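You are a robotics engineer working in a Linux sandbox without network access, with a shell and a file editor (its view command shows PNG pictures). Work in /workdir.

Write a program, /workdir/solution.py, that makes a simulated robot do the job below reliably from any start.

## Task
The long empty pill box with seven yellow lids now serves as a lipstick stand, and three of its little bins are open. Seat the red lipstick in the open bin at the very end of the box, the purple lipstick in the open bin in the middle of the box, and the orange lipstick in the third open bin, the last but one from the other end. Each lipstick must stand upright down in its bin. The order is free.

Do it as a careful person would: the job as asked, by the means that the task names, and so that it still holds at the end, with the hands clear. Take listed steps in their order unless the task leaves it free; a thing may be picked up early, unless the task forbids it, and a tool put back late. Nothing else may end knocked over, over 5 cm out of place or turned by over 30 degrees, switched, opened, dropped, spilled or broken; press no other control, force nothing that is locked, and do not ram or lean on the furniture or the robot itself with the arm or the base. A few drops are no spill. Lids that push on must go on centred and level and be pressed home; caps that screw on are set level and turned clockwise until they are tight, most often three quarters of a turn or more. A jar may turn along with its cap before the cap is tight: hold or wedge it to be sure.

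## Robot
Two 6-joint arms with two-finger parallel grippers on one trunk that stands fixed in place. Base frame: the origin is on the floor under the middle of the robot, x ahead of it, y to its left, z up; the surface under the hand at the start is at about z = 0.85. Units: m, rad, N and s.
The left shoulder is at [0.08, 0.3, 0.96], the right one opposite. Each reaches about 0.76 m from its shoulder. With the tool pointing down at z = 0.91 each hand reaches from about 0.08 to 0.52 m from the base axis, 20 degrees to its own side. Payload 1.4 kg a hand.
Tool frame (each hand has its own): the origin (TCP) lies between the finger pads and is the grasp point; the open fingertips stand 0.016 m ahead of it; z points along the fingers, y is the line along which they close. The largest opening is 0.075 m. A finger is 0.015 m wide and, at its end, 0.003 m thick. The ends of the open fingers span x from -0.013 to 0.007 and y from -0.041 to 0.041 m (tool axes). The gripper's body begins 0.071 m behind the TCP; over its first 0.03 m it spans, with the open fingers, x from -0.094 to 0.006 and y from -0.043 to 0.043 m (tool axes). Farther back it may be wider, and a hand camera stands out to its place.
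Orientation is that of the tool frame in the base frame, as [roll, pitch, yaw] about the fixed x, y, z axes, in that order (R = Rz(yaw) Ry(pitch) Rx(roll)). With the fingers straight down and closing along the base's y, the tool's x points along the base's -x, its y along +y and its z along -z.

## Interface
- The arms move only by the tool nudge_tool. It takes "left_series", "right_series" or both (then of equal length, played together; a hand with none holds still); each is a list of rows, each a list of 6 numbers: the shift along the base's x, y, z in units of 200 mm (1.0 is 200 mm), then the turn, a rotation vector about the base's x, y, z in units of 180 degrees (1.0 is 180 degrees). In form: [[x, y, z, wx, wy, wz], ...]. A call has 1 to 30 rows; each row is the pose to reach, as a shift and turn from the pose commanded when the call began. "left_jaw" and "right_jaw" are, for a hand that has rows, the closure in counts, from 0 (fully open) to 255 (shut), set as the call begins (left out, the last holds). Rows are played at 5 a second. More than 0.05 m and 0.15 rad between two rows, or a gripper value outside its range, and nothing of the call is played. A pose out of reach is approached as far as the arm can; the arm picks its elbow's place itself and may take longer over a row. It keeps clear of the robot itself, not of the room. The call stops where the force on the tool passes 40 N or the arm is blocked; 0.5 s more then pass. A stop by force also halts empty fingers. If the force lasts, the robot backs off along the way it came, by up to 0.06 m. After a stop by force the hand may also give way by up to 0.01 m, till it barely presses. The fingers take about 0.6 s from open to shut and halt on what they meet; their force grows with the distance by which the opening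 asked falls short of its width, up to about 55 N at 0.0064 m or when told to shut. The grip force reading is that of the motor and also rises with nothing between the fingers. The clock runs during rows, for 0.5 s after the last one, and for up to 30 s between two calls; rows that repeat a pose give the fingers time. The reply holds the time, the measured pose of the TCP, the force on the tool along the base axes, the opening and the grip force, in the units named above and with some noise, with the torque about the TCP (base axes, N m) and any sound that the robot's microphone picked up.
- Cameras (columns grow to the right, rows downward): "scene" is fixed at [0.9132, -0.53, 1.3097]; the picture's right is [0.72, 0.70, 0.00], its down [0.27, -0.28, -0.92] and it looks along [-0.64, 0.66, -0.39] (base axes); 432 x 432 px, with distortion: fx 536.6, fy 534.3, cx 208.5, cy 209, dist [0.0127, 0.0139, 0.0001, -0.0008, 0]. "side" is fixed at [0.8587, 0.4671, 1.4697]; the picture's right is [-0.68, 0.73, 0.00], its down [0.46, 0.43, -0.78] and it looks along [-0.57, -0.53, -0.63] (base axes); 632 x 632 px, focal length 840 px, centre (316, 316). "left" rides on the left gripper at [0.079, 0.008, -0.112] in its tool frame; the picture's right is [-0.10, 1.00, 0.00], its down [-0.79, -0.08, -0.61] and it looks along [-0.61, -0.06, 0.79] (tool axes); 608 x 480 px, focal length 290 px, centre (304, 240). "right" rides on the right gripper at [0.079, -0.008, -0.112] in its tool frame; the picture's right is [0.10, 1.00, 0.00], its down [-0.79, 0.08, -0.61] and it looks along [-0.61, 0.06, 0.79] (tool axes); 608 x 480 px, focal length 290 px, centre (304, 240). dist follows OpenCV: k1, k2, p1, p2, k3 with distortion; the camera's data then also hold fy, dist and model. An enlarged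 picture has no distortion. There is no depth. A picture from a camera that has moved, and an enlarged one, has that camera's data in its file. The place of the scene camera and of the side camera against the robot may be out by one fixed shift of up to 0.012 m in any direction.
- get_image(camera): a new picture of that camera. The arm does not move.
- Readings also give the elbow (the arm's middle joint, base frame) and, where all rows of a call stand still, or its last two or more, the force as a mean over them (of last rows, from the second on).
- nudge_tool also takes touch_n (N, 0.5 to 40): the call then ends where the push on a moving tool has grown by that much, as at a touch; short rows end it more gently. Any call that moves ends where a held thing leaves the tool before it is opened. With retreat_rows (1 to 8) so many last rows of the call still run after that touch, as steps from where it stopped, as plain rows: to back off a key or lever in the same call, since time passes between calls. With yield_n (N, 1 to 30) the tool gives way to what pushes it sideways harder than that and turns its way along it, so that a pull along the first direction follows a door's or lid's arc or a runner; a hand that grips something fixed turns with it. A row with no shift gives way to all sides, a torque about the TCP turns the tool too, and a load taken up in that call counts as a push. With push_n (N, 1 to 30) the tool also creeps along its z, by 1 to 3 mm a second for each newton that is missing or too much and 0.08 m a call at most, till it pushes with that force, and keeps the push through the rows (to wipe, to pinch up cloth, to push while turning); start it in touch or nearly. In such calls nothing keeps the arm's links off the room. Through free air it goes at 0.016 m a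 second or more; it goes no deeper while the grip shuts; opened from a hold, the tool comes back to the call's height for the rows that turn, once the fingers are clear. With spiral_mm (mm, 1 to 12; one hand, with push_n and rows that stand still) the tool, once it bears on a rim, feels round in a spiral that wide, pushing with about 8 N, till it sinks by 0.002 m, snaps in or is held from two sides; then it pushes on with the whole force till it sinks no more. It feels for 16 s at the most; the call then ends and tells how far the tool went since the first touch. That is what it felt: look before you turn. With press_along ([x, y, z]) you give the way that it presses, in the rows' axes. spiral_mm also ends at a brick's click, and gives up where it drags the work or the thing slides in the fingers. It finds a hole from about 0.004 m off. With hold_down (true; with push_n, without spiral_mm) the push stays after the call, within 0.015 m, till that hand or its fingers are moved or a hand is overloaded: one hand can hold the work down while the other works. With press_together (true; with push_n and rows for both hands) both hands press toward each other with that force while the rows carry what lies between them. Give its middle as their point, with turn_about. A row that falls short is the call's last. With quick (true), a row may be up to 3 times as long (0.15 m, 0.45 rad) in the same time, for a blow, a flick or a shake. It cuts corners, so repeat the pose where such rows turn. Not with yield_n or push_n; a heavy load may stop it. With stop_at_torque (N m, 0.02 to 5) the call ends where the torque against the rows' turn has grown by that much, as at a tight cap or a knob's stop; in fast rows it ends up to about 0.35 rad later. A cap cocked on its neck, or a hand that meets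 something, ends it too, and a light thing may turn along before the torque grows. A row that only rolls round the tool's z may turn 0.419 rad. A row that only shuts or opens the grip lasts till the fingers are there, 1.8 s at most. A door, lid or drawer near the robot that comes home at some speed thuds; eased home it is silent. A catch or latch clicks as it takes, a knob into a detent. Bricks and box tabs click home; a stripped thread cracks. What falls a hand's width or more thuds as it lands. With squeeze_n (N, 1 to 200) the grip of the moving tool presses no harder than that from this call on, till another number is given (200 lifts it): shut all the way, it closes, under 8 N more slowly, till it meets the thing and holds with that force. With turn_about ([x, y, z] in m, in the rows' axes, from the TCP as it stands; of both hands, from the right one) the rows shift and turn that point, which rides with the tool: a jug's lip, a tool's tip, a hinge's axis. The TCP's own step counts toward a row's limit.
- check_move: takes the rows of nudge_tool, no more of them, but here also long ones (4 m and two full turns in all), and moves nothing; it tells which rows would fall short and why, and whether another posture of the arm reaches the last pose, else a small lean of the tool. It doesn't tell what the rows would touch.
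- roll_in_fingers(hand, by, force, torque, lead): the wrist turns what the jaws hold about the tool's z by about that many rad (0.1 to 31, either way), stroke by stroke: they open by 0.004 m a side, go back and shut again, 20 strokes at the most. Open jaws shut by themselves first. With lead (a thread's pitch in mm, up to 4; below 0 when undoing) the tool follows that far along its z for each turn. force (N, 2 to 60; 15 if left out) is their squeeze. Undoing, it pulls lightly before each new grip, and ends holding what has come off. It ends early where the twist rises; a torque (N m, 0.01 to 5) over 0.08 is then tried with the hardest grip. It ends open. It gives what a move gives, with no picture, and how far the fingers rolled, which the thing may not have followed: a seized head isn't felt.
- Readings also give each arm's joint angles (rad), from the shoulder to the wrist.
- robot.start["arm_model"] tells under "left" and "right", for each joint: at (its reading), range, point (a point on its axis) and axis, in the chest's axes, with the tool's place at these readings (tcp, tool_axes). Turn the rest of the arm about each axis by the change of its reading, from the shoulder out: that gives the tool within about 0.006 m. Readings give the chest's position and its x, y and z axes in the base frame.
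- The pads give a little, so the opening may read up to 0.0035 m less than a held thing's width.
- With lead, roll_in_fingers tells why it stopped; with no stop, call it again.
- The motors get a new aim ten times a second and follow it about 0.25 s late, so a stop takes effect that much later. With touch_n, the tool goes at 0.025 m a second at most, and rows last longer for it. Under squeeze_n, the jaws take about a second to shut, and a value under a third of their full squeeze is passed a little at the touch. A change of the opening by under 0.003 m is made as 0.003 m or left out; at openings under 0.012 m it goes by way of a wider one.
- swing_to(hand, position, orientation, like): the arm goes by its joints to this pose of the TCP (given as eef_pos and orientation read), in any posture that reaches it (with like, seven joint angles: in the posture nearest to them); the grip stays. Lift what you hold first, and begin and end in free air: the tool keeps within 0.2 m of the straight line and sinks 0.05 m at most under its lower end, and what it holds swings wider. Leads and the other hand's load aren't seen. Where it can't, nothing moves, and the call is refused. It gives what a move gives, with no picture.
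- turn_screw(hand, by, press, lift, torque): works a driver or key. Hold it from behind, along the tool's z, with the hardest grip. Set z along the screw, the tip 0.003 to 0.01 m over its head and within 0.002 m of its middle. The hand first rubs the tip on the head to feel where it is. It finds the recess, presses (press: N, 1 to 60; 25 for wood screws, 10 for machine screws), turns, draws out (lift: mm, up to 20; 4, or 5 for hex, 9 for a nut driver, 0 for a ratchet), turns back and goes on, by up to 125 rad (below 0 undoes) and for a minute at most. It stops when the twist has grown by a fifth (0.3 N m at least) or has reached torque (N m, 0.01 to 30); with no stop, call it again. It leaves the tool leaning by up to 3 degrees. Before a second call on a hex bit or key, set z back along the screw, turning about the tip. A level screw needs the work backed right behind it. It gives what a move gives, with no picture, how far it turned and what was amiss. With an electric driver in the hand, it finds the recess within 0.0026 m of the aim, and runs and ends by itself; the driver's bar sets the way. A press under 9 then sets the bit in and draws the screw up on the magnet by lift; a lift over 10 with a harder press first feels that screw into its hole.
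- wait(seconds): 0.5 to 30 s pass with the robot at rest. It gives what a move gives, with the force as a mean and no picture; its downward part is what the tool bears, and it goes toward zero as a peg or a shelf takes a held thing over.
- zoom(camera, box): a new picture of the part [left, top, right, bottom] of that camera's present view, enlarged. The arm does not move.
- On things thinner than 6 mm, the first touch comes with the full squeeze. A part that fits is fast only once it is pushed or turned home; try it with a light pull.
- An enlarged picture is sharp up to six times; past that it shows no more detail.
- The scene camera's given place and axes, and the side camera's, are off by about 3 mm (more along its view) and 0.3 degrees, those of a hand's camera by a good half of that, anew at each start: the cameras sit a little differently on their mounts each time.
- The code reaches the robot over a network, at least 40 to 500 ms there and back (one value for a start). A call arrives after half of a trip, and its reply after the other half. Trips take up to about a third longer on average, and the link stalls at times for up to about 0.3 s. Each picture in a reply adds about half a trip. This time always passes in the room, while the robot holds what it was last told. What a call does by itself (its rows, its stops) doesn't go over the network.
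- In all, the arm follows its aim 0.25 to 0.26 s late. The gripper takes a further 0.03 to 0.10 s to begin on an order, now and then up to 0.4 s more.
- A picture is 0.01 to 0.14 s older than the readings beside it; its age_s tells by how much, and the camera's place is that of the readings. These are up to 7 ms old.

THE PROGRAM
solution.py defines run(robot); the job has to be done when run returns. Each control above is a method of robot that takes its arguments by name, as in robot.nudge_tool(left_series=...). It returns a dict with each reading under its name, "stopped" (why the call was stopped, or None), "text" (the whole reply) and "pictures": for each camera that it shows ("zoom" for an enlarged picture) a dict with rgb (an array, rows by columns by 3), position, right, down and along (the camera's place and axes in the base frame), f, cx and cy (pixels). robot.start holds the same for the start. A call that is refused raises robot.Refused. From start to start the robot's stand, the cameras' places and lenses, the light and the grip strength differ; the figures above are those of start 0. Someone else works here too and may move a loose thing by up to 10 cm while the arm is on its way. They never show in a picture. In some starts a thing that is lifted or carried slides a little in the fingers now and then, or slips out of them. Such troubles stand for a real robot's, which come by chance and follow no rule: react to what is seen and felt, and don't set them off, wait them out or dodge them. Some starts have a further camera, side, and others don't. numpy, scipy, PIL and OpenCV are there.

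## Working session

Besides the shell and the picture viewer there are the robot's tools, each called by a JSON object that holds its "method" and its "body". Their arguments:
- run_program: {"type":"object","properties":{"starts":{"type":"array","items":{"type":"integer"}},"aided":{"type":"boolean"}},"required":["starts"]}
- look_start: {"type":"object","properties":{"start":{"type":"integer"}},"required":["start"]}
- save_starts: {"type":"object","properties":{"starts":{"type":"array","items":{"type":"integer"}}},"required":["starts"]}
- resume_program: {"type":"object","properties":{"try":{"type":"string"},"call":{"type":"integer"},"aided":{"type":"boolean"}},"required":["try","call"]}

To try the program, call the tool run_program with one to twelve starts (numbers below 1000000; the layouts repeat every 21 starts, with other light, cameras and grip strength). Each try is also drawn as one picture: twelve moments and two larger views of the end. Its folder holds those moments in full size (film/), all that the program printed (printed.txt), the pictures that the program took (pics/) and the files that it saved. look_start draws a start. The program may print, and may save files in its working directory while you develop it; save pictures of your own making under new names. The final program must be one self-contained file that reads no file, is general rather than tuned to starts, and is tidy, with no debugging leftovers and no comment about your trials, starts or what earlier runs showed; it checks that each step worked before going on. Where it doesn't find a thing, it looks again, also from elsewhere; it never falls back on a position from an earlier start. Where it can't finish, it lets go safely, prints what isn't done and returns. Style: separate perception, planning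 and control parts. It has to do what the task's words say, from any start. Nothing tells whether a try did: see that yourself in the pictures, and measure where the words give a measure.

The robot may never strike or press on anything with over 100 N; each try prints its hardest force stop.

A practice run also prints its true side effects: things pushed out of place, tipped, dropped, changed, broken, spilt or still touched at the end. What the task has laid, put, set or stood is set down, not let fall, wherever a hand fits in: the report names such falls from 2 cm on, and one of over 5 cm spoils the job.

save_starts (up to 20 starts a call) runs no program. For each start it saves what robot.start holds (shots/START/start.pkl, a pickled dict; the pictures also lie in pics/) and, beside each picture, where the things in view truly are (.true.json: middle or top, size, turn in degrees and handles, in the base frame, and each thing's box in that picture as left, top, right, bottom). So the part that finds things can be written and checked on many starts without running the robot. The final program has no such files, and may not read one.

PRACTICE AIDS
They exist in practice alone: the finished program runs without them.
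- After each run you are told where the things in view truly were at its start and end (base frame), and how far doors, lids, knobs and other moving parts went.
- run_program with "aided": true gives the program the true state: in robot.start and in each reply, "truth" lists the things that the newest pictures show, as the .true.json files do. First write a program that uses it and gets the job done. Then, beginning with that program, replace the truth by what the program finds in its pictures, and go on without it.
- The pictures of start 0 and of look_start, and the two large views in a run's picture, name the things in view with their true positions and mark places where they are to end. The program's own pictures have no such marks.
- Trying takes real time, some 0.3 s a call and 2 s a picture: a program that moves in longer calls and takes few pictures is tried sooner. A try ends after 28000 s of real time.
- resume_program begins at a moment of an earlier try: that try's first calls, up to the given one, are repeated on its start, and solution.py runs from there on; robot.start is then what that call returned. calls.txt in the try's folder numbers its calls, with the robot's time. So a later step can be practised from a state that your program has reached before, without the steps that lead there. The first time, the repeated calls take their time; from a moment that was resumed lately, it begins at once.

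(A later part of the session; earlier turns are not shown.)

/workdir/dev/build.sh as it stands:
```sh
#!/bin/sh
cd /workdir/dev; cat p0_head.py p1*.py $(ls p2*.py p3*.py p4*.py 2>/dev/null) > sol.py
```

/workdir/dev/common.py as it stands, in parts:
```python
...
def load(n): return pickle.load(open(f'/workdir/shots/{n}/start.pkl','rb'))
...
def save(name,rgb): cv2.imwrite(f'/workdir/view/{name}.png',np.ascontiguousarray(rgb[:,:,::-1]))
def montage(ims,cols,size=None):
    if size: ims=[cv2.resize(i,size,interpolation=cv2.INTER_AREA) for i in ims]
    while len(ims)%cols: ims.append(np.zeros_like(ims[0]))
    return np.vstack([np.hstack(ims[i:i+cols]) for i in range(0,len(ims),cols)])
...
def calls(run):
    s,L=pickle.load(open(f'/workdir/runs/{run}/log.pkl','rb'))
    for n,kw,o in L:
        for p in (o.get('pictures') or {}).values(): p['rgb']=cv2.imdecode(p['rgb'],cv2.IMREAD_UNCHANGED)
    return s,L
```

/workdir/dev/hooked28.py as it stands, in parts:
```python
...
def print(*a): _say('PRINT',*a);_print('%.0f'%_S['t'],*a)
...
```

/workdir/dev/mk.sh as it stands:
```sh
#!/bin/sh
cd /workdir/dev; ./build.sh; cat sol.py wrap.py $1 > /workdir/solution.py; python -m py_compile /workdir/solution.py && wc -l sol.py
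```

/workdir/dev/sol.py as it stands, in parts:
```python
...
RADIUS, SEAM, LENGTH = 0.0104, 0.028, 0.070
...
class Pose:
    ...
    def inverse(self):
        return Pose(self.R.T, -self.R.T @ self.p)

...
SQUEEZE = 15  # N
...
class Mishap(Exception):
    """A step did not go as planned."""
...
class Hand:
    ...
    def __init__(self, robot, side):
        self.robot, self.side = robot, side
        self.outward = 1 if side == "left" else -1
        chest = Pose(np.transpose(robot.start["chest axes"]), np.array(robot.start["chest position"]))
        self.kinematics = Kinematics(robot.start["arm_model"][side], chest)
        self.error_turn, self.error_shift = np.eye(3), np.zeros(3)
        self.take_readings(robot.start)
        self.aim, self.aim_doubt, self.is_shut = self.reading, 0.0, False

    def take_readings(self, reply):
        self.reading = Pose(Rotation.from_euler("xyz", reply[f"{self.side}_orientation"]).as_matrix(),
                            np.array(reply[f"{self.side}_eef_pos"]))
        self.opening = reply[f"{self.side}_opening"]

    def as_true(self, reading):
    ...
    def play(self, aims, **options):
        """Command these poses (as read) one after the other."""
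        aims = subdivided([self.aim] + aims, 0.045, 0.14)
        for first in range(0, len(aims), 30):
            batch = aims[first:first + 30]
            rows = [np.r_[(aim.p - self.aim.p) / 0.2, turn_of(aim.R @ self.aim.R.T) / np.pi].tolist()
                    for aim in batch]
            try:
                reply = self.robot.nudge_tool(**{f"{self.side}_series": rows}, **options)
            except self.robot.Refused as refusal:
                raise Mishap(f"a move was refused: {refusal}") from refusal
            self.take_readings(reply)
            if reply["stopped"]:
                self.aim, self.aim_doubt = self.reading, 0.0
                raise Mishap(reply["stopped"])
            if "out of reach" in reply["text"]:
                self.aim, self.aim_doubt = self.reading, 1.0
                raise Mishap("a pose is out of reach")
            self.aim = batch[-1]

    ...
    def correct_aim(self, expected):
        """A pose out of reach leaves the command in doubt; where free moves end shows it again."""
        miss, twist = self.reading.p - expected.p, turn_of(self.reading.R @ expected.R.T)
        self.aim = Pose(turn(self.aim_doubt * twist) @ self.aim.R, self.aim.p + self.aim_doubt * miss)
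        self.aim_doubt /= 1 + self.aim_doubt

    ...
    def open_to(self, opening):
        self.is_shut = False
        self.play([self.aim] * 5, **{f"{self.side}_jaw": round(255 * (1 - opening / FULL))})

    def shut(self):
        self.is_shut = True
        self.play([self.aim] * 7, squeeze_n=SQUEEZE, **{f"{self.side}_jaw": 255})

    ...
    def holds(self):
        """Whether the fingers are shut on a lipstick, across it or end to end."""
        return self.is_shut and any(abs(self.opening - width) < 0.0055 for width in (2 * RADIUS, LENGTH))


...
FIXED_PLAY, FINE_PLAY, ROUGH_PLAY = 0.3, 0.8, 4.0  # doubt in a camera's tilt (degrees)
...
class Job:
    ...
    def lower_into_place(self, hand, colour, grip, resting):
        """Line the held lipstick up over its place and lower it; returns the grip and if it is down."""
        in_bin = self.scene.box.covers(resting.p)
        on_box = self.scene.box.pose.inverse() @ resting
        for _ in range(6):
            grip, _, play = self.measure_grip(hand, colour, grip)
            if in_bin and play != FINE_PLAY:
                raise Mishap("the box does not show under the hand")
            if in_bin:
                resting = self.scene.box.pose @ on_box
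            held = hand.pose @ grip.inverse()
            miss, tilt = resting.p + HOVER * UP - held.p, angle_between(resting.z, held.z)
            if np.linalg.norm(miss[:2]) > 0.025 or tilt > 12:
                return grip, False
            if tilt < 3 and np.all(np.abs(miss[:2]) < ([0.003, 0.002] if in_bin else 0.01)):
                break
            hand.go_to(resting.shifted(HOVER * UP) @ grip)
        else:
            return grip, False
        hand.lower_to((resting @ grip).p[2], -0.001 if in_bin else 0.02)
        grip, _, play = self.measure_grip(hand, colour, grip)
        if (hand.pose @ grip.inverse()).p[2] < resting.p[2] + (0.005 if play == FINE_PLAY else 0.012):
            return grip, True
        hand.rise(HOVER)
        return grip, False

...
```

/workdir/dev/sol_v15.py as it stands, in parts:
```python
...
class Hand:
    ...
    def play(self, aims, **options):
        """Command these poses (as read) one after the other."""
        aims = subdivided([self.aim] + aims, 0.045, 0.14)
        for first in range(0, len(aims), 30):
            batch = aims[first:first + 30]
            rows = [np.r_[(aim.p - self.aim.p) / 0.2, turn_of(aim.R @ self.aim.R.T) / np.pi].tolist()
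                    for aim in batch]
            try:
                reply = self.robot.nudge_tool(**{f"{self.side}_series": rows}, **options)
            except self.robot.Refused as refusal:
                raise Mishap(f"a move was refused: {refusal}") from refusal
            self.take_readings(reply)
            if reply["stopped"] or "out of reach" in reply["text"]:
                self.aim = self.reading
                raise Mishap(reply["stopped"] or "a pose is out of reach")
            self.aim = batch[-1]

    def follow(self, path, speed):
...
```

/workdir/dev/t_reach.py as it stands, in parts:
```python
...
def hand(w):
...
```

View /workdir/runs/029_start82/film.png

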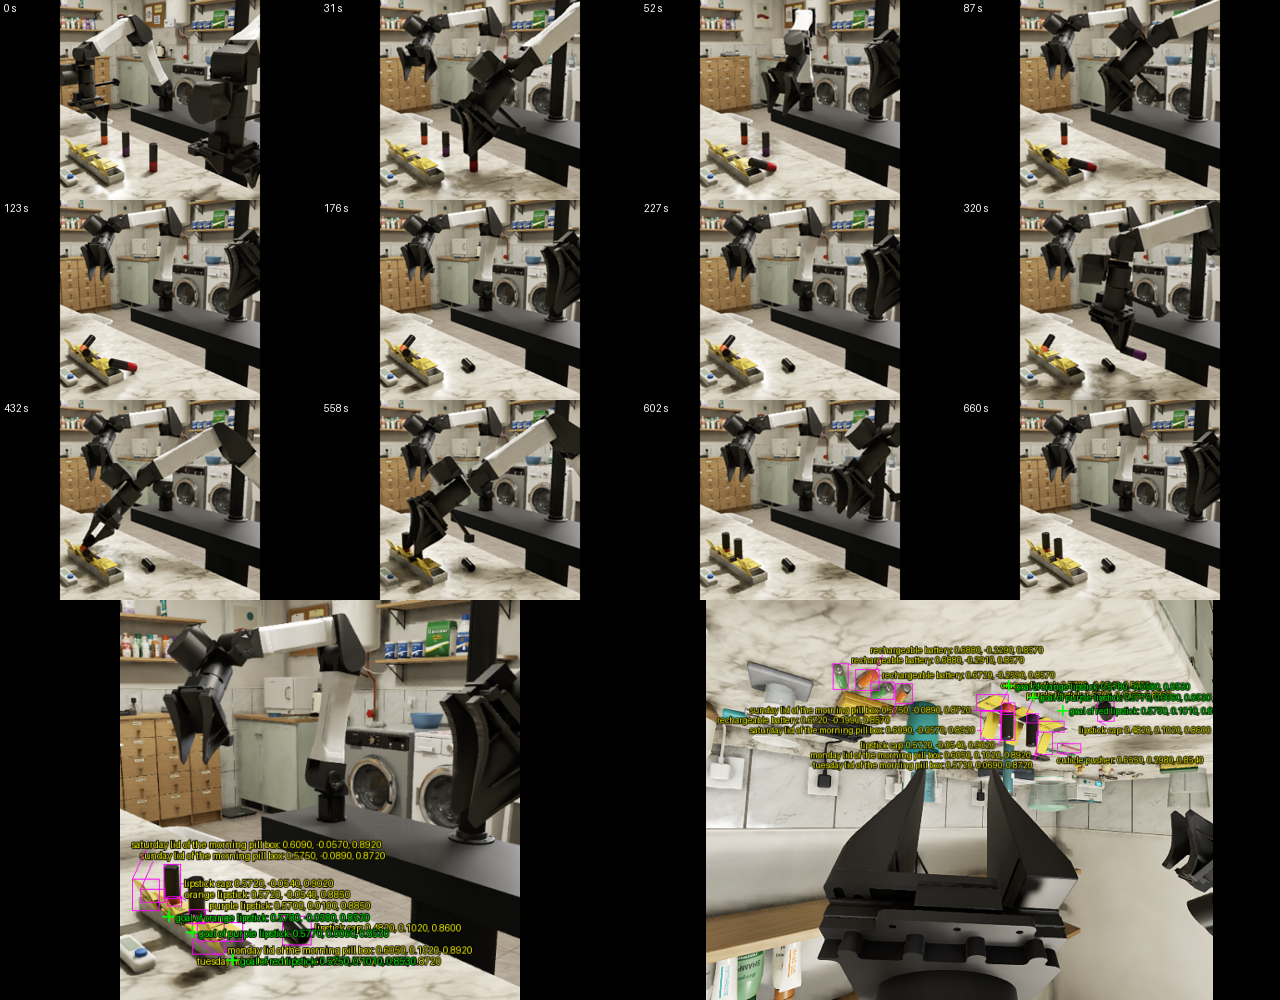

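```bash
cd /workdir/dev; cat > t_82e.py <<'E'
from common import *
from sol import *
s,L=calls('029_start82')
for i in (76,77,79,80,81):
    n,kw,o=L[i-1];print(i,n,{k:v for k,v in kw.items() if 'series' not in k});print(o['text'][:900].replace('\n',' | '));print()
n,kw,o=L[78];print((np.array(kw['left_series'])*[200,200,200,180,180,180]).round(1))
E
python t_82e.py; ls ../runs/029_start82/pics | sed -n 1,200p | grep png | tr '\n' ' ' | cut -c1-1200
```

```text
76 nudge_tool {'squeeze_n': 15, 'left_jaw': 255}
time: 145.1 | left_eef_pos: [0.5697, 0.0885, 0.8921] | left_orientation: [3.077, 0.88, 2.943] | left_force: [-0.5, 0.0, 1.0] | left_mean force: [-1.56, 0.29, 0.71] | left_wrist_torque: [0.06, 0.09, 0.02] | left_opening: 0.02 | left_grasp_force: 14.3 | left_joint angles: [0.459, 0.599, 0.0, 1.611, 0.082, 1.834, 0.171] | left_elbow: [0.211, 0.225, 1.178] | right_eef_pos: [0.4107, -0.284, 1.0471] | right_orientation: [3.077, 0.911, -2.6] | right_force: [2.3, -0.1, 1.3] | right_mean force: [2.02, -0.02, 1.1] | right_wrist_torque: [0.01, 0.02, -0.07] | right_opening: 0.0403 | right_grasp_force: 0.0 | right_joint angles: [-0.175, -0.192, 0.0, 1.927, 0.67, 0.97, -0.508] | right_elbow: [0.0299, -0.2951, 1.2191] | left joints allow a turn about the tool's z of: [2.269, -1.92] | chest position: [0.0001, 0.0001, 0.96] | chest axes: [[1.0, 0.0, 0.0], [0.0, 1.0, 0.0], [0.0, 0.0, 1.0]]

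77 nudge_tool {}
time: 147.4 | left_eef_pos: [0.5697, 0.0888, 0.9332] | left_orientation: [3.075, 0.873, 2.941] | left_force: [1.2, -0.7, -2.3] | left_wrist_torque: [0.02, -0.06, 0.03] | left_opening: 0.02 | left_grasp_force: 14.8 | left_joint angles: [0.459, 0.55, 0.0, 1.511, 0.236, 1.833, 0.171] | left_elbow: [0.202, 0.2298, 1.185] | right_eef_pos: [0.4106, -0.2841, 1.0471] | right_orientation: [3.077, 0.911, -2.6] | right_force: [1.3, 0.6, 2.2] | right_wrist_torque: [-0.04, 0.0, -0.09] | right_opening: 0.0403 | right_grasp_force: 0.0 | right_joint angles: [-0.175, -0.192, 0.0, 1.927, 0.67, 0.97, -0.508] | right_elbow: [0.0299, -0.2951, 1.2191] | left joints allow a turn about the tool's z of: [2.269, -1.92] | chest position: [0.0001, 0.0001, 0.96] | chest axes: [[1.0, 0.0, 0.0], [0.0, 1.0, 0.0], [0.0, 0.0, 1.0]]

79 nudge_tool {}
time: 152.2 | left_eef_pos: [0.4956, 0.0485, 0.9158] | left_orientation: [3.037, 0.482, 2.091] | left_force: [4.3, -2.8, 1.1] | left_wrist_torque: [-0.09, 0.04, 0.03] | left_opening: 0.0278 | left_grasp_force: 0.0 | left_joint angles: [0.515, 0.637, 0.0, 1.267, 0.764, 1.424, -0.475] | left_elbow: [0.2141, 0.213, 1.172] | right_eef_pos: [0.4106, -0.2838, 1.0469] | right_orientation: [3.077, 0.911, -2.602] | right_force: [0.2, 0.1, -1.0] | right_wrist_torque: [-0.02, 0.01, 0.01] | right_opening: 0.0403 | right_grasp_force: 0.0 | right_joint angles: [-0.173, -0.192, 0.0, 1.927, 0.67, 0.97, -0.508] | right_elbow: [0.0299, -0.2951, 1.2191] | left joints allow a turn about the tool's z of: [1.571, -2.618] | chest position: [0.0001, 0.0001, 0.96] | chest axes: [[1.0, 0.0, 0.0], [0.0, 1.0, 0.0], [0.0, 0.0, 1.0]] | heard: pop, thud, thud | stops so far: 1, the hardest at 49 N | stopped in row 15 (left hand): the force on the tool passed it

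80 nudge_tool {}
time: 154.3 | left_eef_pos: [0.493, 0.0508, 0.9487] | left_orientation: [3.035, 0.464, 2.088] | left_force: [-1.4, 1.4, -2.5] | left_wrist_torque: [-0.08, 0.0, 0.01] | left_opening: 0.025 | left_grasp_force: 0.0 | left_joint angles: [0.517, 0.632, 0.0, 1.141, 0.911, 1.433, -0.482] | left_elbow: [0.2132, 0.213, 1.1729] | right_eef_pos: [0.4106, -0.2838, 1.0469] | right_orientation: [3.077, 0.911, -2.601] | right_force: [-0.2, 0.7, 0.1] | right_wrist_torque: [0.01, 0.05, 0.03] | right_opening: 0.0403 | right_grasp_force: 0.0 | right_joint angles: [-0.173, -0.192, 0.0, 1.929, 0.67, 0.97, -0.508] | right_elbow: [0.0299, -0.2951, 1.2191] | left joints allow a turn about the tool's z of: [1.571, -2.618] | chest position: [0.0001, 0.0001, 0.96] | chest axes: [[1.0, 0.0, 0.0], [0.0, 1.0, 0.0], [0.0, 0.0, 1.0]] | stops so far: 1, the hardest at 49 N

81 nudge_tool {}
time: 158.1 | left_eef_pos: [0.5633, 0.0909, 0.932] | left_orientation: [3.067, 0.857, 2.944] | left_force: [4.6, -3.2, 0.0] | left_mean force: [5.97, -3.64, 0.29] | left_wrist_torque: [0.03, 0.05, -0.05] | left_opening: 0.025 | left_grasp_force: 0.0 | left_joint angles: [0.463, 0.536, 0.0, 1.527, 0.253, 1.843, 0.178] | left_elbow: [0.199, 0.2309, 1.1868] | right_eef_pos: [0.4106, -0.2838, 1.0469] | right_orientation: [3.077, 0.911, -2.601] | right_force: [0.6, 0.8, 0.9] | right_mean force: [0.17, 0.31, -0.41] | right_wrist_torque: [0.05, -0.01, -0.02] | right_opening: 0.0403 | right_grasp_force: 0.1 | right_joint angles: [-0.173, -0.192, 0.0, 1.927, 0.67, 0.97, -0.508] | right_elbow: [0.0299, -0.2951, 1.2191] | left joints allow a turn about the tool's z of: [2.269, -1.92] | chest position: [0.0001, 0.0001, 0.96] | chest axes: [[1.0, 0.0, 0.0], [0.0, 1.0, 0.0], [0.0, 0.0, 1.0]] | stops so far: 1, the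 hardest at 49 N

[[  -0.1    0.    -3.4    0.2    0.3    0. ]
 [  -1.5   -2.1  -16.     0.9    1.7   -0.7]
 [  -7.7   -5.7  -19.6    3.2    3.7   -4.7]
 [ -13.9   -9.1  -22.8    5.4    5.7   -8.7]
 [ -20.4  -12.5  -25.7    7.4    7.5  -12.8]
 [ -27.   -15.7  -28.2    9.3    9.4  -17. ]
 [ -33.7  -18.8  -30.4   11.    11.1  -21.2]
 [ -40.5  -21.8  -32.3   12.5   12.7  -25.4]
 [ -47.5  -24.8  -33.8   13.9   14.3  -29.6]
 [ -54.5  -27.7  -35.1   15.2   15.8  -33.9]
 [ -61.6  -30.5  -36.    16.3   17.1  -38.2]
 [ -68.9  -33.4  -36.6   17.2   18.4  -42.6]
 [ -76.2  -36.2  -36.8   18.    19.6  -46.9]
 [ -83.6  -39.   -36.8   18.6   20.6  -51.2]
 [ -91.1  -41.8  -36.5   19.    21.6  -55.6]
 [ -98.6  -44.7  -35.9   19.3   22.4  -59.9]
 [-106.3  -47.6  -35.    19.4   23.1  -64.2]
 [-114.   -50.5  -33.8   19.3   23.7  -68.4]
 [-114.   -50.5  -33.8   19.3   23.7  -68.4]
 [-114.   -50.5  -33.8   19.3   23.7  -68.4]]
000_left.png 000_right.png 000_scene.png 000_side.png 005_scene.png 006_side.png 007_left.png 008_right.png 012_left.png 015_left.png 017_left.png 021_left.png 027_scene.png 028_side.png 029_left.png 030_right.png 034_right.png 036_right.png 039_right.png 043_right.png 045_right.png 049_right.png 056_scene.png 057_side.png 058_left.png 059_right.png 062_left.png 068_right.png 070_right.png 073_right.png 077_right.png 083_scene.png 084_side.png 085_left.png 086_right.png 090_left.png 093_left.png 095_left.png 099_left.png 115_scene.png 116_side.png 117_left.png 118_right.png 120_left.png 124_right.png 128_left.png 131_right.png 135_left.png 138_right.png 143_left.png 148_left.png 151_left.png 154_left.png 158_left.png 165_left.png 167_left.png 170_left.png 176_left.png 178_left.png 180_left.png 187_left.png 189_left.png 191_left.png 198_left.png 200_left.png 202_left.png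 208_left.png 223_scene.png 224_side.png 225_left.png 226_right.png 228_left.png 231_right.png 235_left.png 238_right.png 241_left.png 245_right.png 249_left.png 254_left.png 258_left.png 263_left.png 267_left.png 271_left.png 275_left.png 278_left.png 281_left.png 284_left.png 288_left.png 291_left.png 294_left.png 
```

```bash
cd /workdir/dev; cat x_res.py; cat > t_82f.py <<'E'
from common import *
s,L=calls('029_start82')
ims=[list(L[i-1][2]['pictures'].values())[0]['rgb'] for i in (75,78,93,94)]
save('v',montage(ims,2,(608,480)))
E
python t_82f.py; grep -n "" ../runs/029_start82/calls.txt | sed -n 76,82p | cut -c1-160; grep -l "pop" ../runs/*/calls.txt ../runs/*/printed.txt 2>/dev/null | head
```

```text
_ji=Job.__init__
def _j(s,robot):
    if 'arm_model' not in robot.start: robot.start['arm_model']=ARM
    robot.start.setdefault('pictures',{})
    _ji(s,robot);s.fixed_cameras=['scene','side']
    for c,y in zip(BIN_OF,(.11,-.01,-.13)): s.scene.note(c,pose_along(UP,np.array([.475,y,.85])))
    s.scene.note_spots();s.scene.lipsticks={}
Job.__init__=_j
ARM={'left': {'at': [-0.00401, 0.46513, 0.0, 1.62752, 1.04929, 1.56469, -0.00471], 'range': [[-2.58309, 3.01942], [-1.53589, 2.05949], [0.0, 0.0], [0.03491, 3.05433], [-1.53589, 1.53589], [0.03491, 3.10669], [-2.05949, 2.05949]], 'point': [[0.06, 0.3, -0.0409], [0.08, 0.3001, 0.0], [0.08, 0.3001, 0.0], [0.1984, 0.3005, 0.236], [0.4407, 0.3015, 0.1658], [0.4802, 0.3017, 0.0918], [0.4407, 0.3013, 0.0565]], 'axis': [[0.0, 0.0, -1.0], [-0.0041, 1.0, 0.0], [0.0, 0.0, 0.0], [-0.0041, 1.0, 0.0], [-0.0041, 1.0, 0.0], [1.0, 0.0041, -0.0004], [0.0004, 0.0061, 1.0]], 'slides': [False, False, False, False, False, False, False], 'tcp': [0.3966, 0.3006, -0.0745], 'tool_axes': [[-1.0, 0.0006, 0.0004], [0.0006, 1.0, -0.0061], [-0.0004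, -0.0061, -1.0]]}, 'right': {'at': [-0.00506, 0.46583, 0.0, 1.62961, 1.04091, 1.57376, -0.00489], 'range': [[-2.58309, 3.01942], [-1.53589, 2.05949], [0.0, 0.0], [0.03491, 3.05433], [-1.53589, 1.53589], [0.03491, 3.10669], [-2.05949, 2.05949]], 'point': [[0.06, -0.3, -0.0409], [0.08, -0.3001, 0.0], [0.08, -0.3001, 0.0], [0.1986, -0.3007, 0.2359], [0.4407, -0.3019, 0.165], [0.4806, -0.3021, 0.0912], [0.4412, -0.302, 0.0557]], 'axis': [[0.0, 0.0, 1.0], [0.0051, 1.0, 0.0], [0.0, 0.0, 0.0], [0.0051, 1.0, 0.0], [0.0051, 1.0, 0.0], [-1.0, 0.0051, -0.0051], [0.0051, -0.003, -1.0]], 'slides': [False, False, False, False, False, False, False], 'tcp': [0.3979, -0.3024, -0.0755], 'tool_axes': [[-1.0, 0.0003, -0.0051], [0.0003, 1.0, -0.003], [0.0051, -0.003, -1.0]]}}

_wrap(_G,'fit_lipstick',lambda r,v,c,g,st,b,*a:_LOGFIT.append((len(_LOG),c,v.camera,g,st,b,r)))
_LOGFIT=[];_run2=run
def run(robot):
    _run2(robot)
    _pk.dump([(i,c,(cam.R,cam.p),(g.R,g.p),st,None if b is None else (b.pose.R,b.pose.p,b.way),(r[0].R,r[0].p,r[1])) for i,c,cam,g,st,b,r in _LOGFIT],open('fits.pkl','wb'))
76:76 145.1 s nudge_tool
77:77 147.4 s nudge_tool
78:78 147.5 s get_image
79:79 152.2 s nudge_tool
80:80 154.3 s nudge_tool
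81:81 158.1 s nudge_tool
82:82 160.1 s nudge_tool
```

View /workdir/view/v.png

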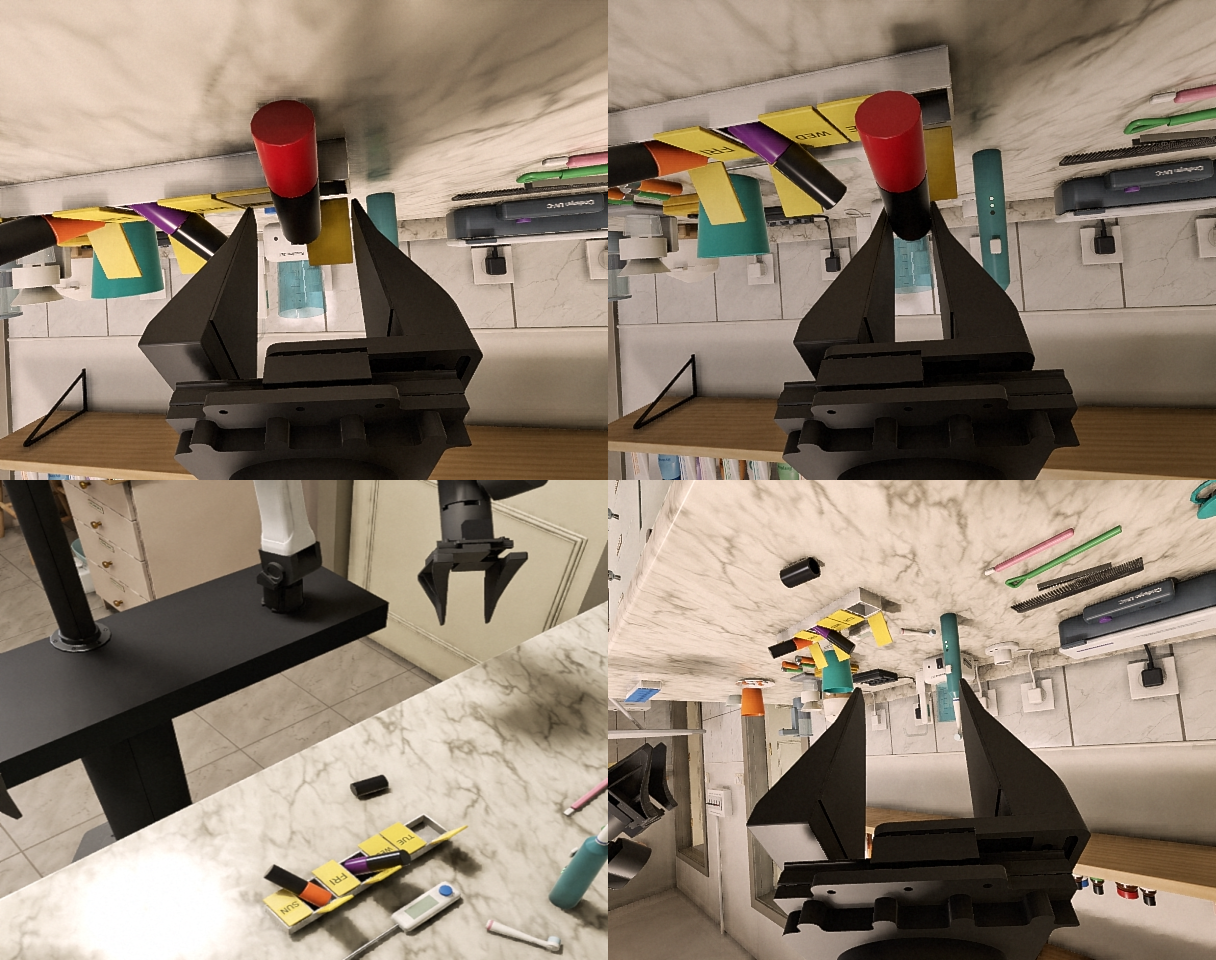

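```bash
cd /workdir/dev; python - <<'E'
from common import *
s,L=calls('029_start82');rows=L[78][1]['left_series']
open('/workdir/solution.py','w').write('''import numpy as np
from scipy.spatial.transform import Rotation as Ro
ROWS=np.array(%r)
def run(robot):
    base=np.zeros(6)
    for a,b in ((0,8),(8,11),(11,13),(13,15),(15,18)):
        rs=[list(r[:3]-base[:3])+list((Ro.from_rotvec(r[3:]*np.pi)*Ro.from_rotvec(base[3:]*np.pi).inv()).as_rotvec()/np.pi) for r in ROWS[a:b]]
        o=robot.nudge_tool(left_series=[[float(x) for x in r] for r in rs]);base=ROWS[b-1]
        print(b,o['time'],o['left_eef_pos'],o['left_force'],o['left_opening'],o['left_grasp_force'],o.get('heard'),o['stopped'])
        robot.get_image(camera='side');robot.get_image(camera='left')
        if o['stopped']: break
'''%rows)
E
```

```text
(no output)
```

{"method": "resume_program", "body": {"try": "029_start82", "call": 78}}

```text
start 82: the program ran to its end; ended at 153 s after 9 calls; force stops 0; side effects: lipstick leans, it doesn't stand upright; picture: runs/030_start82/film.png
truly, at the start (base frame, m): red lipstick middle [0.48, 0.12, 0.882], turned -90.0 degrees; monday cell of the morning pill box top [0.58, 0.095, 0.853], turned -90.0 degrees; purple lipstick middle [0.48, 0.0, 0.882], turned -90.0 degrees; thursday cell of the morning pill box top [0.58, 0.0, 0.853], turned -90.0 degrees; orange lipstick middle [0.48, -0.12, 0.882], turned -90.0 degrees; saturday cell of the morning pill box top [0.58, -0.063, 0.853], turned -90.0 degrees; lipstick cap middle [0.48, -0.12, 0.899], turned -90.0 degrees; lipstick cap middle [0.48, 0.12, 0.899], turned -90.0 degrees; oils drawer middle [0.571, 0.314, 0.716], slid to 0.0 (shut 0.0, open 0.312); cuticle pusher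 middle [0.655, 0.298, 0.854], turned -86.0 degrees; sunday lid of the morning pill box middle [0.577, -0.095, 0.872], turned to -0.0 degrees (shut 0.0, open 115.0); battery drawer middle [0.571, -0.164, 0.716], slid to 0.0 (shut 0.0, open 0.312); monday lid of the morning pill box middle [0.611, 0.095, 0.892], turned to 115.0 degrees (shut 0.0, open 115.0); tuesday lid of the morning pill box middle [0.577, 0.064, 0.872], turned to -0.0 degrees (shut 0.0, open 115.0); lipstick cap middle [0.48, 0.0, 0.899], turned -90.0 degrees; calcium tablet middle [0.658, -0.467, 0.857], turned -90.0 degrees
truly, at the end (base frame, m): red lipstick middle [0.529, 0.053, 0.861], turned -142.0 degrees; monday cell of the morning pill box top [0.582, 0.095, 0.853], turned -90.0 degrees; purple lipstick middle [0.59, 0.01, 0.881], turned -70.0 degrees; thursday cell of the morning pill box top [0.581, 0.0, 0.853], turned -90.0 degrees; orange lipstick middle [0.567, -0.071, 0.879], turned 148.0 degrees; saturday cell of the morning pill box top [0.581, -0.063, 0.853], turned -90.0 degrees; lipstick cap middle [0.539, 0.039, 0.861], turned -142.0 degrees; tuesday lid of the morning pill box middle [0.578, 0.064, 0.872], turned to -0.0 degrees (shut 0.0, open 115.0); wednesday lid of the morning pill box middle [0.578, 0.032, 0.872], turned to 0.0 degrees (shut 0.0, open 115.0); lipstick cap middle [0.6, 0.019, 0.892], turned -70.0 degrees; morning pill box middle [0.581, 0.0, 0.86], turned -90.0 degrees; monday lid of the morning pill box middle [0.612, 0.095, 0.892], turned to 115.0 degrees (shut 0.0, open 115.0); friday lid of the morning pill box middle [0.578, -0.032, 0.872], turned to -0.0 degrees (shut 0.0, open 115.0); thursday lid of the morning pill box middle [0.612, 0.0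, 0.892], turned to 115.0 degrees (shut 0.0, open 115.0); lipstick cap middle [0.553, -0.078, 0.886], turned 148.0 degrees; saturday lid of the morning pill box middle [0.612, -0.063, 0.892], turned to 115.0 degrees (shut 0.0, open 115.0)
truly, parts that move: oils drawer slides from 0 (shut) to 312 (open) mm: 0 at the start, 0 to 0 on the way, 0 at the end; sunday lid of the morning pill box turns from 0 (shut) to 115 (open) degrees: -0 at the start, -0 to -0 on the way, -0 at the end; battery drawer slides from 0 (shut) to 312 (open) mm: 0 at the start, 0 to 0 on the way, 0 at the end; monday lid of the morning pill box turns from 0 (shut) to 115 (open) degrees: 115 at the start, 115 to 115 on the way, 115 at the end; tuesday lid of the morning pill box turns from 0 (shut) to 115 (open) degrees: -0 at the start, -0 to -0 on the way, -0 at the end; monday lid of the evening pill box turns from 0 (shut) to 115 (open) degrees: -0 at the start, -0 to -0 on the way, -0 at the end; saturday lid of the morning pill box turns from 0 (shut) to 115 (open) degrees: 115 at the start, 115 to 115 on the way, 115 at the end; friday lid of the morning pill box turns from 0 (shut) to 115 (open) degrees: -0 at the start, -0 to -0 on the way, -0 at the end
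8 149.8 [0.5308, 0.0682, 0.916] [-9.3, 6.8, -1.7] 0.02 15.1 None None
11 151.4 [0.51, 0.0606, 0.9123] [-3.2, 1.9, -1.1] 0.02 14.7 None None
13 153.2 [0.4965, 0.0539, 0.9129] [-1.8, 1.6, 0.1] 0.0104 0.0 None stopped in row 2 (left hand): the held thing left the tool; the commanded pose is now the measured one
```

```bash
cd /workdir/dev; ./build.sh; cp sol.py ../solution.py; cat > t_slips.py <<'E'
import glob,pickle,re,collections,os
C=collections.Counter();S=collections.Counter();heard=collections.Counter()
for f in sorted(glob.glob('../runs/0[12]*/trace.txt')):
    kind=None;ev=[]
    for l in open(f):
        m=re.search(r'PICK (\w+) \w+ lean (-?\d+) th \d+ az -?\d+ at \[.*?\] ax \[(.*?)\]',l)
        if m: z=float(m[3].split()[2]);kind='upright' if z>.87 else 'tips'
        if re.search(r'#\d+ shut 0.0(1[6-9]|2[0-5]?)',l): C[kind]+=1
        if 'STOPPED' in l and ('left the tool' in l): S[kind]+=1;ev.append((kind[0],int(float(l.split()[0]))))
        if 'STOPPED' in l and 'force' in l: ev.append(('FORCE',int(float(l.split()[0]))))
    p=f.replace('trace.txt','log.pkl')
    try:
        for n,kw,o in pickle.load(open(p,'rb'))[1]:
            m=re.search(r'heard: (.*)',o.get('text',''))
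            if m: heard[m[1]]+=1
    except Exception: pass
    if ev: print(f.split('/')[2],ev)
print(C,S,heard)
E
python t_slips.py
```

```text
011_start40 [('u', 44)]
011_start46 [('FORCE', 83)]
012_start48 [('t', 253)]
012_start49 [('t', 361)]
013_start54 [('u', 37)]
013_start59 [('u', 83)]
016_start56 [('u', 95), ('t', 588)]
019_start66 [('t', 183)]
019_start68 [('u', 123)]
020_start73 [('u', 119)]
021_start71 [('FORCE', 159), ('u', 273)]
023_start71 [('FORCE', 18), ('FORCE', 19)]
025_start110 [('u', 38)]
027_start110 [('t', 223)]
028_start85 [('t', 258)]
029_start82 [('u', 37), ('FORCE', 152)]
029_start87 [('u', 117), ('t', 270)]
029_start89 [('t', 207)]
029_start90 [('u', 68)]
Counter({'upright': 253, 'tips': 110}) Counter({'upright': 11, 'tips': 8}) Counter({'pop, thud, thud': 1})
```

```bash
cd /workdir/dev; awk '{t=$1+0} (t>226&&t<345)' ../runs/029_start82/trace.txt | grep -v "error\|  lip orange\|lip red" | cut -c1-165 | head -90; python - <<'E'
import glob,pickle,numpy as np
F=[]
for p in sorted(glob.glob('/workdir/runs/02[4-9]*/log.pkl')):
    shut={'left':False,'right':False}
    for n,kw,o in pickle.load(open(p,'rb'))[1]:
        if n!='nudge_tool': continue
        for s in shut:
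            if s+'_jaw' in kw: shut[s]=kw[s+'_jaw']==255
            if shut[s] and s+'_series' in kw and .0153<o[s+'_opening']<.0263: F.append((o[s+'_grasp_force'],o[s+'_opening']))
F=np.array(F);print(len(F),np.sort(F[:,0])[:25],np.percentile(F[:,1],[0,1,50,99,100]))
E
```

```text
 226.7 #113   follow right to [410.0 -290.0 1040.0] miss [-1.5 -1.1 3.8] [0.5 -1.1 0.8] op 40.3
 234.6 #115   follow left to [503.4 20.2 940.6] miss [1.9 -3.5 3.9] [-0.0 -1.0 0.5] op 49.9
 234.6 #116   box ('[576.1 -6.8 850.3]', '[0.3 0.8 1.6]', '0.95')
 234.6 #116   lip purple ('[569.4 -13.7 860.3]', '[31.8 30.5 36.7]', '0.92')
 237.4 #117   follow left to [549.5 15.8 916.1] miss [1.6 -4.3 3.8] [-0.2 -0.9 0.4] op 49.9
 238.6 #118   follow left to [549.5 15.8 916.1] miss [1.4 -1.8 2.3] [0.0 -0.5 0.7] op 49.9
 239.6 #119   nudge [1.4 -1.8 2.3] at [549.7 16.1 916.7]
 239.6 #120   lip purple ('[571.7 -14.8 860.0]', '[31.2 30.7 37.0]', '0.85')
 242.1 #121   follow left to [592.7 14.4 898.6] miss [1.1 -2.6 2.1] [0.1 -0.6 0.8] op 49.9
 243.1 #122   nudge [1.1 -2.6 2.1] at [593.5 15.4 899.1]
 243.1 #123   lip purple ('[572.4 -14.6 860.1]', '[31.1 30.6 37.1]', '0.86')
 247.4 #124 shut 0.0205
 249.8 #125   follow left to [593.8 14.9 943.5] miss [3.6 -2.4 8.1] [-0.6 -1.3 0.3] op 19.8
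 249.8 #126   box ('[576.0 -7.6 851.1]', '[-0.2 -0.3 2.2]', '0.96')
 249.8 #126   held purple None
 249.8 #126 PUT purple left lean 104 th 14 az -76 at [435.8 148.6 860.4] ax [0.3 -1.0 0.0] op 0.050 sc 1.91
 259.7 #128   follow left to [450.0 97.7 913.5] miss [0.9 -2.7 5.1] [-0.8 0.2 0.4] op 19.8
 259.7 #129   box ('[573.4 -11.0 853.3]', '[-1.4 -0.2 0.2]', '0.96')
 259.7 #129   held purple None
 262.2 #130   follow left to [449.0 100.5 879.5] miss [0.0 -0.9 0.8] [-0.2 0.3 -0.1] op 19.8
 263.2 #131   nudge [-0.0 -0.0 -5.0] at [449.6 101.3 874.9]
 264.2 #132   nudge [-0.0 -0.0 -5.0] at [449.7 101.3 874.8]
 265.2 #133   nudge [-0.0 -0.0 -5.0] at [449.7 101.2 874.5]
 266.2 #134   nudge [-0.0 -0.0 -5.0] at [449.6 101.0 874.0]
 267.1 #135   relax [448.7 101.4 874.7]
 267.1 #135 sunk [448.7 101.4 874.7] to 869.5
 267.1 #136   box ('[572.7 -9.6 848.9]', '[0.2 0.0 0.2]', '0.95')
 267.1 #136   held purple None
 270.1 #137   follow left to [448.7 101.4 919.4] miss [1.9 -2.4 4.3] [-0.7 -0.3 -0.0] op 19.8
 270.1 #138   box ('[572.8 -10.4 851.3]', '[-0.1 0.1 0.1]', '0.96')
 270.1 #138   held purple None
 270.1 #138 PUT purple left lean 104 th 14 az -76 at [435.8 148.6 860.4] ax [0.3 -1.0 0.0] op 0.050 sc 1.95
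 273.0 #139   follow left to [450.0 97.7 913.5] miss [3.2 -3.5 3.2] [-1.0 -0.0 0.1] op 19.8
 273.0 #140   box ('[573.1 -9.3 849.6]', '[-0.1 -0.0 0.3]', '0.96')
 273.0 #140   held purple None
 275.6 #141   follow left to [446.7 101.3 879.5] miss [1.0 -2.3 3.8] [-0.6 -0.1 -0.1] op 19.8
 276.6 #142   nudge [-0.0 -0.0 -5.0] at [445.9 103.4 874.5]
 277.5 #143   nudge [-0.0 -0.0 -5.0] at [446.0 103.4 874.4]
 278.5 #144   nudge [-0.0 -0.0 -5.0] at [446.0 103.3 874.1]
 279.5 #145   relax [445.7 103.2 874.8]
 279.5 #145 sunk [445.7 103.2 874.8] to 869.5
 279.5 #146   box ('[572.5 -10.0 849.7]', '[0.2 0.0 0.2]', '0.95')
 279.5 #146   held purple None
 282.5 #147   follow left to [445.7 103.2 918.6] miss [2.9 -2.9 5.8] [-0.5 -0.2 -0.1] op 19.8
 282.5 #148   box ('[572.5 -10.3 850.9]', '[-0.1 -0.2 0.2]', '0.96')
 282.5 #148   held purple None
 282.5 #148 PUT purple left lean 104 th 14 az -76 at [435.8 148.6 860.4] ax [0.3 -1.0 0.0] op 0.050 sc 1.97
 285.4 #149   follow left to [450.0 97.7 913.5] miss [2.7 -4.2 4.9] [-1.1 -0.3 -0.0] op 19.8
 285.4 #150   box ('[573.0 -9.6 849.4]', '[-0.1 0.2 0.3]', '0.96')
 285.4 #150   held purple None
 288.0 #151   follow left to [447.2 102.0 879.5] miss [0.9 -2.0 4.7] [-0.4 0.1 -0.2] op 19.8
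 288.9 #152   nudge [-0.0 -0.0 -5.0] at [446.5 104.1 874.6]
 289.9 #153   nudge [-0.0 -0.0 -5.0] at [446.6 104.0 874.4]
 290.9 #154   nudge [-0.0 -0.0 -5.0] at [446.2 104.0 874.0]
 291.9 #155   relax [445.9 103.7 874.6]
 291.9 #155 sunk [445.9 103.7 874.6] to 869.5
 291.9 #156   box ('[572.2 -10.2 849.5]', '[0.2 0.1 0.1]', '0.95')
 291.9 #156   held purple None
 294.9 #157   follow left to [445.9 103.7 918.5] miss [2.1 -2.7 5.8] [-0.5 -0.7 0.2] op 19.8
 294.9 #158   box ('[573.1 -9.7 851.2]', '[-0.2 -0.2 0.3]', '0.96')
 294.9 #158   held purple None
 294.9 #158 PUT purple left lean 104 th 14 az -76 at [435.8 148.6 860.4] ax [0.3 -1.0 0.0] op 0.050 sc 1.96
 297.8 #159   follow left to [450.0 97.7 913.5] miss [3.1 -4.2 5.0] [-1.1 -0.3 -0.0] op 19.8
 297.8 #160   box ('[572.8 -10.0 849.5]', '[-0.1 0.1 0.3]', '0.96')
 297.8 #160   held purple None
 300.4 #161   follow left to [446.8 102.0 879.5] miss [1.1 -2.0 3.5] [-0.5 -0.0 -0.0] op 19.8
 301.4 #162   nudge [-0.0 -0.0 -5.0] at [445.9 104.1 874.1]
 302.3 #163   nudge [-0.0 -0.0 -5.0] at [445.8 103.9 873.8]
 303.3 #164   nudge [-0.0 -0.0 -5.0] at [445.9 104.0 873.6]
 304.3 #165   relax [445.8 104.1 874.3]
 304.3 #165 sunk [445.8 104.1 874.3] to 869.5
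 304.3 #166   box ('[572.9 -9.8 849.3]', '[0.2 -0.1 0.2]', '0.95')
 304.3 #166   held purple None
 307.3 #167   follow left to [445.8 104.1 918.8] miss [3.3 -3.0 7.0] [-0.5 -0.6 0.0] op 19.8
 307.3 #168   box ('[572.8 -9.6 851.3]', '[-0.1 0.0 0.3]', '0.97')
 307.3 #168   held purple None
 307.3 #168 PUT purple left lean 104 th 14 az -76 at [435.8 148.6 860.4] ax [0.3 -1.0 0.0] op 0.050 sc 1.94
 310.2 #169   follow left to [450.0 97.7 913.5] miss [3.6 -4.4 4.2] [-1.0 -0.2 -0.0] op 19.8
 310.2 #170   box ('[573.1 -9.8 849.2]', '[-0.1 -0.2 0.4]', '0.96')
 310.2 #170   held purple None
 312.8 #171   follow left to [446.3 102.2 879.5] miss [1.3 -2.1 4.5] [-0.5 -0.0 -0.0] op 19.8
 313.8 #172   nudge [-0.0 -0.0 -5.0] at [445.1 104.2 874.7]
 314.8 #173   nudge [-0.0 -0.0 -5.0] at [445.1 104.2 874.5]
 315.7 #174   nudge [-0.0 -0.0 -5.0] at [445.2 104.2 874.3]
 316.7 #175   relax [445.1 104.7 874.8]
 316.7 #175 sunk [445.1 104.7 874.8] to 869.5
 316.7 #176   box ('[573.1 -9.6 849.2]', '[0.2 0.1 0.2]', '0.95')
 316.7 #176   held purple None
 319.7 #177   follow left to [445.1 104.7 918.8] miss [2.8 -2.2 5.9] [-0.6 -0.3 0.0] op 19.8
 319.7 #177 PRINT Looking afresh: the purple lipstick cannot be set down.
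868 [0.  0.  0.  0.  0.  0.  0.  0.1 0.2 8.7 8.8 8.8 9.  9.  9.1 9.1 9.1 9.1
 9.2 9.2 9.2 9.2 9.3 9.3 9.3] [0.0158   0.0189   0.0195   0.022253 0.025   ]
```

```bash
cd /workdir/dev; cat > t_82f.py <<'E'
from common import *
s,L=calls('029_start82')
ims=[list(L[i-1][2]['pictures'].values())[0]['rgb'] for i in (123,126,129,136)]
save('v',montage(ims,2,(608,480)))
E
python t_82f.py
```

```text
(no output)
```

View /workdir/view/v.png

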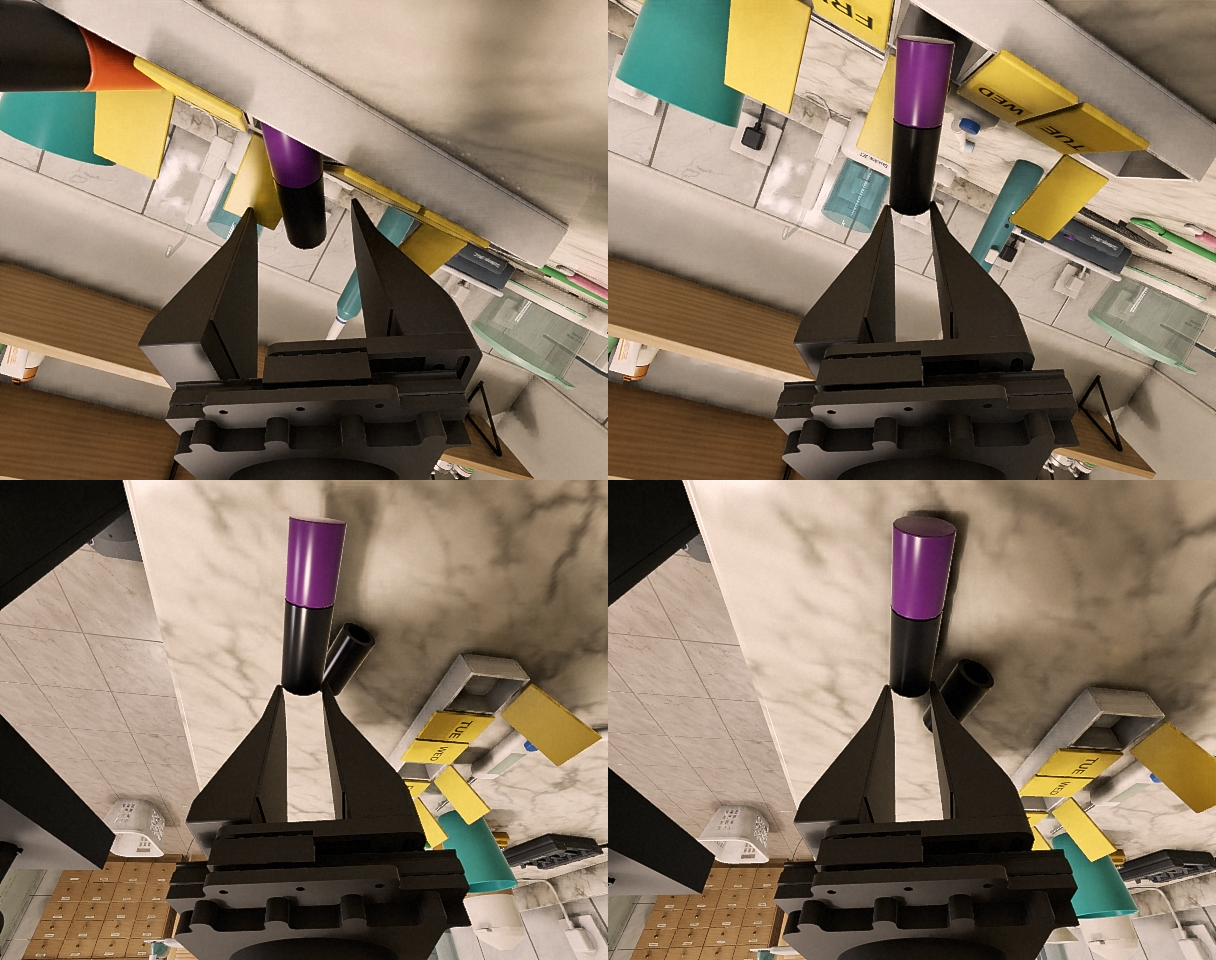

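```bash
cd /workdir/dev; python - <<'E'
s=open('p3_control.py').read()
def rep(old,new):
    global s
    assert s.count(old)==1,old;s=s.replace(old,new)
rep('''        self.opening = reply[f"{self.side}_opening"]
''','''        self.opening, self.grip_force = reply[f"{self.side}_opening"], reply[f"{self.side}_grasp_force"]
''')
rep('''            if reply["stopped"]:
                self.aim, self.aim_doubt = self.reading, 0.0
                raise Mishap(reply["stopped"])
            if "out of reach" in reply["text"]:
                self.aim, self.aim_doubt = self.reading, 1.0
                raise Mishap("a pose is out of reach")
''','''            if reply["stopped"] or "out of reach" in reply["text"]:
                slipped = "left the tool" in reply["text"]
                self.aim, self.aim_doubt = self.reading, 0.0 if slipped else 1.0
                raise Mishap(reply["stopped"] or "a pose is out of reach")
''')
rep('''"""A pose out of reach leaves the command in doubt; where free moves end shows it again."""''',
    '''"""A move that was held up leaves the command in doubt; where free moves end shows it again."""''')
rep('''        return self.is_shut and any(abs(self.opening - width) < 0.0055 for width in (2 * RADIUS, LENGTH))
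''','''        fits = any(abs(self.opening - width) < 0.0055 for width in (2 * RADIUS, LENGTH))
        return fits and self.grip_force > SQUEEZE / 4
''')
rep('''        self.aim, self.aim_doubt, self.is_shut = self.reading, 0.0, False
''','''        self.aim, self.aim_doubt = self.reading, 0.0
''')
rep("        self.is_shut = False\n","");rep("        self.is_shut = True\n","")
open('p3_control.py','w').write(s)
s=open('p4_task.py').read()
rep('''        if (hand.pose @ grip.inverse()).p[2] < resting.p[2] + (0.005 if play == FINE_PLAY else 0.012):
''','''        leeway = 0.005 if in_bin and play == FINE_PLAY else 0.012
        if (hand.pose @ grip.inverse()).p[2] < resting.p[2] + leeway:
''')
open('p4_task.py','w').write(s)
E
./build.sh; grep -n is_shut sol.py; awk 'length>105' sol.py; python - <<'E'
import glob,pickle,numpy as np
F=[]
for p in sorted(glob.glob('/workdir/runs/0[12]*/log.pkl')):
    shut={'left':False,'right':False}
    try: L=pickle.load(open(p,'rb'))[1]
    except Exception: continue
    for n,kw,o in L:
        if n!='nudge_tool': continue
        for s in shut:
            if s+'_jaw' in kw: shut[s]=kw[s+'_jaw']==255
            if s+'_series' in kw and (.0153<o[s+'_opening']<.0263 or o[s+'_opening']>.0645): F.append((shut[s],o[s+'_grasp_force'],o[s+'_opening']))
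F=np.array(F);a=F[F[:,0]==1];b=F[F[:,0]==0]
print(len(a),np.sort(a[:,1])[:30]);print(len(b),np.sort(b[:,1])[-10:])
E
head -10 x_res.py | grep -v "^_wrap" > x_res2.py; ./mk.sh x_res2.py; sed -n 58,62p ../runs/028_start82/calls.txt
```

```text
3152 [0.  0.  0.  0.  0.  0.  0.  0.1 0.2 8.7 8.7 8.8 8.8 8.8 8.9 8.9 9.  9.
 9.  9.  9.  9.  9.  9.  9.  9.  9.  9.  9.  9.1]
449 [0.2 0.2 0.2 0.2 0.2 0.2 0.3 0.4 0.5 0.7]
1408 sol.py
58 115.2 s get_image
59 115.8 s get_image
60 116.4 s get_image
61 121.2 s nudge_tool
62 121.3 s get_image
```

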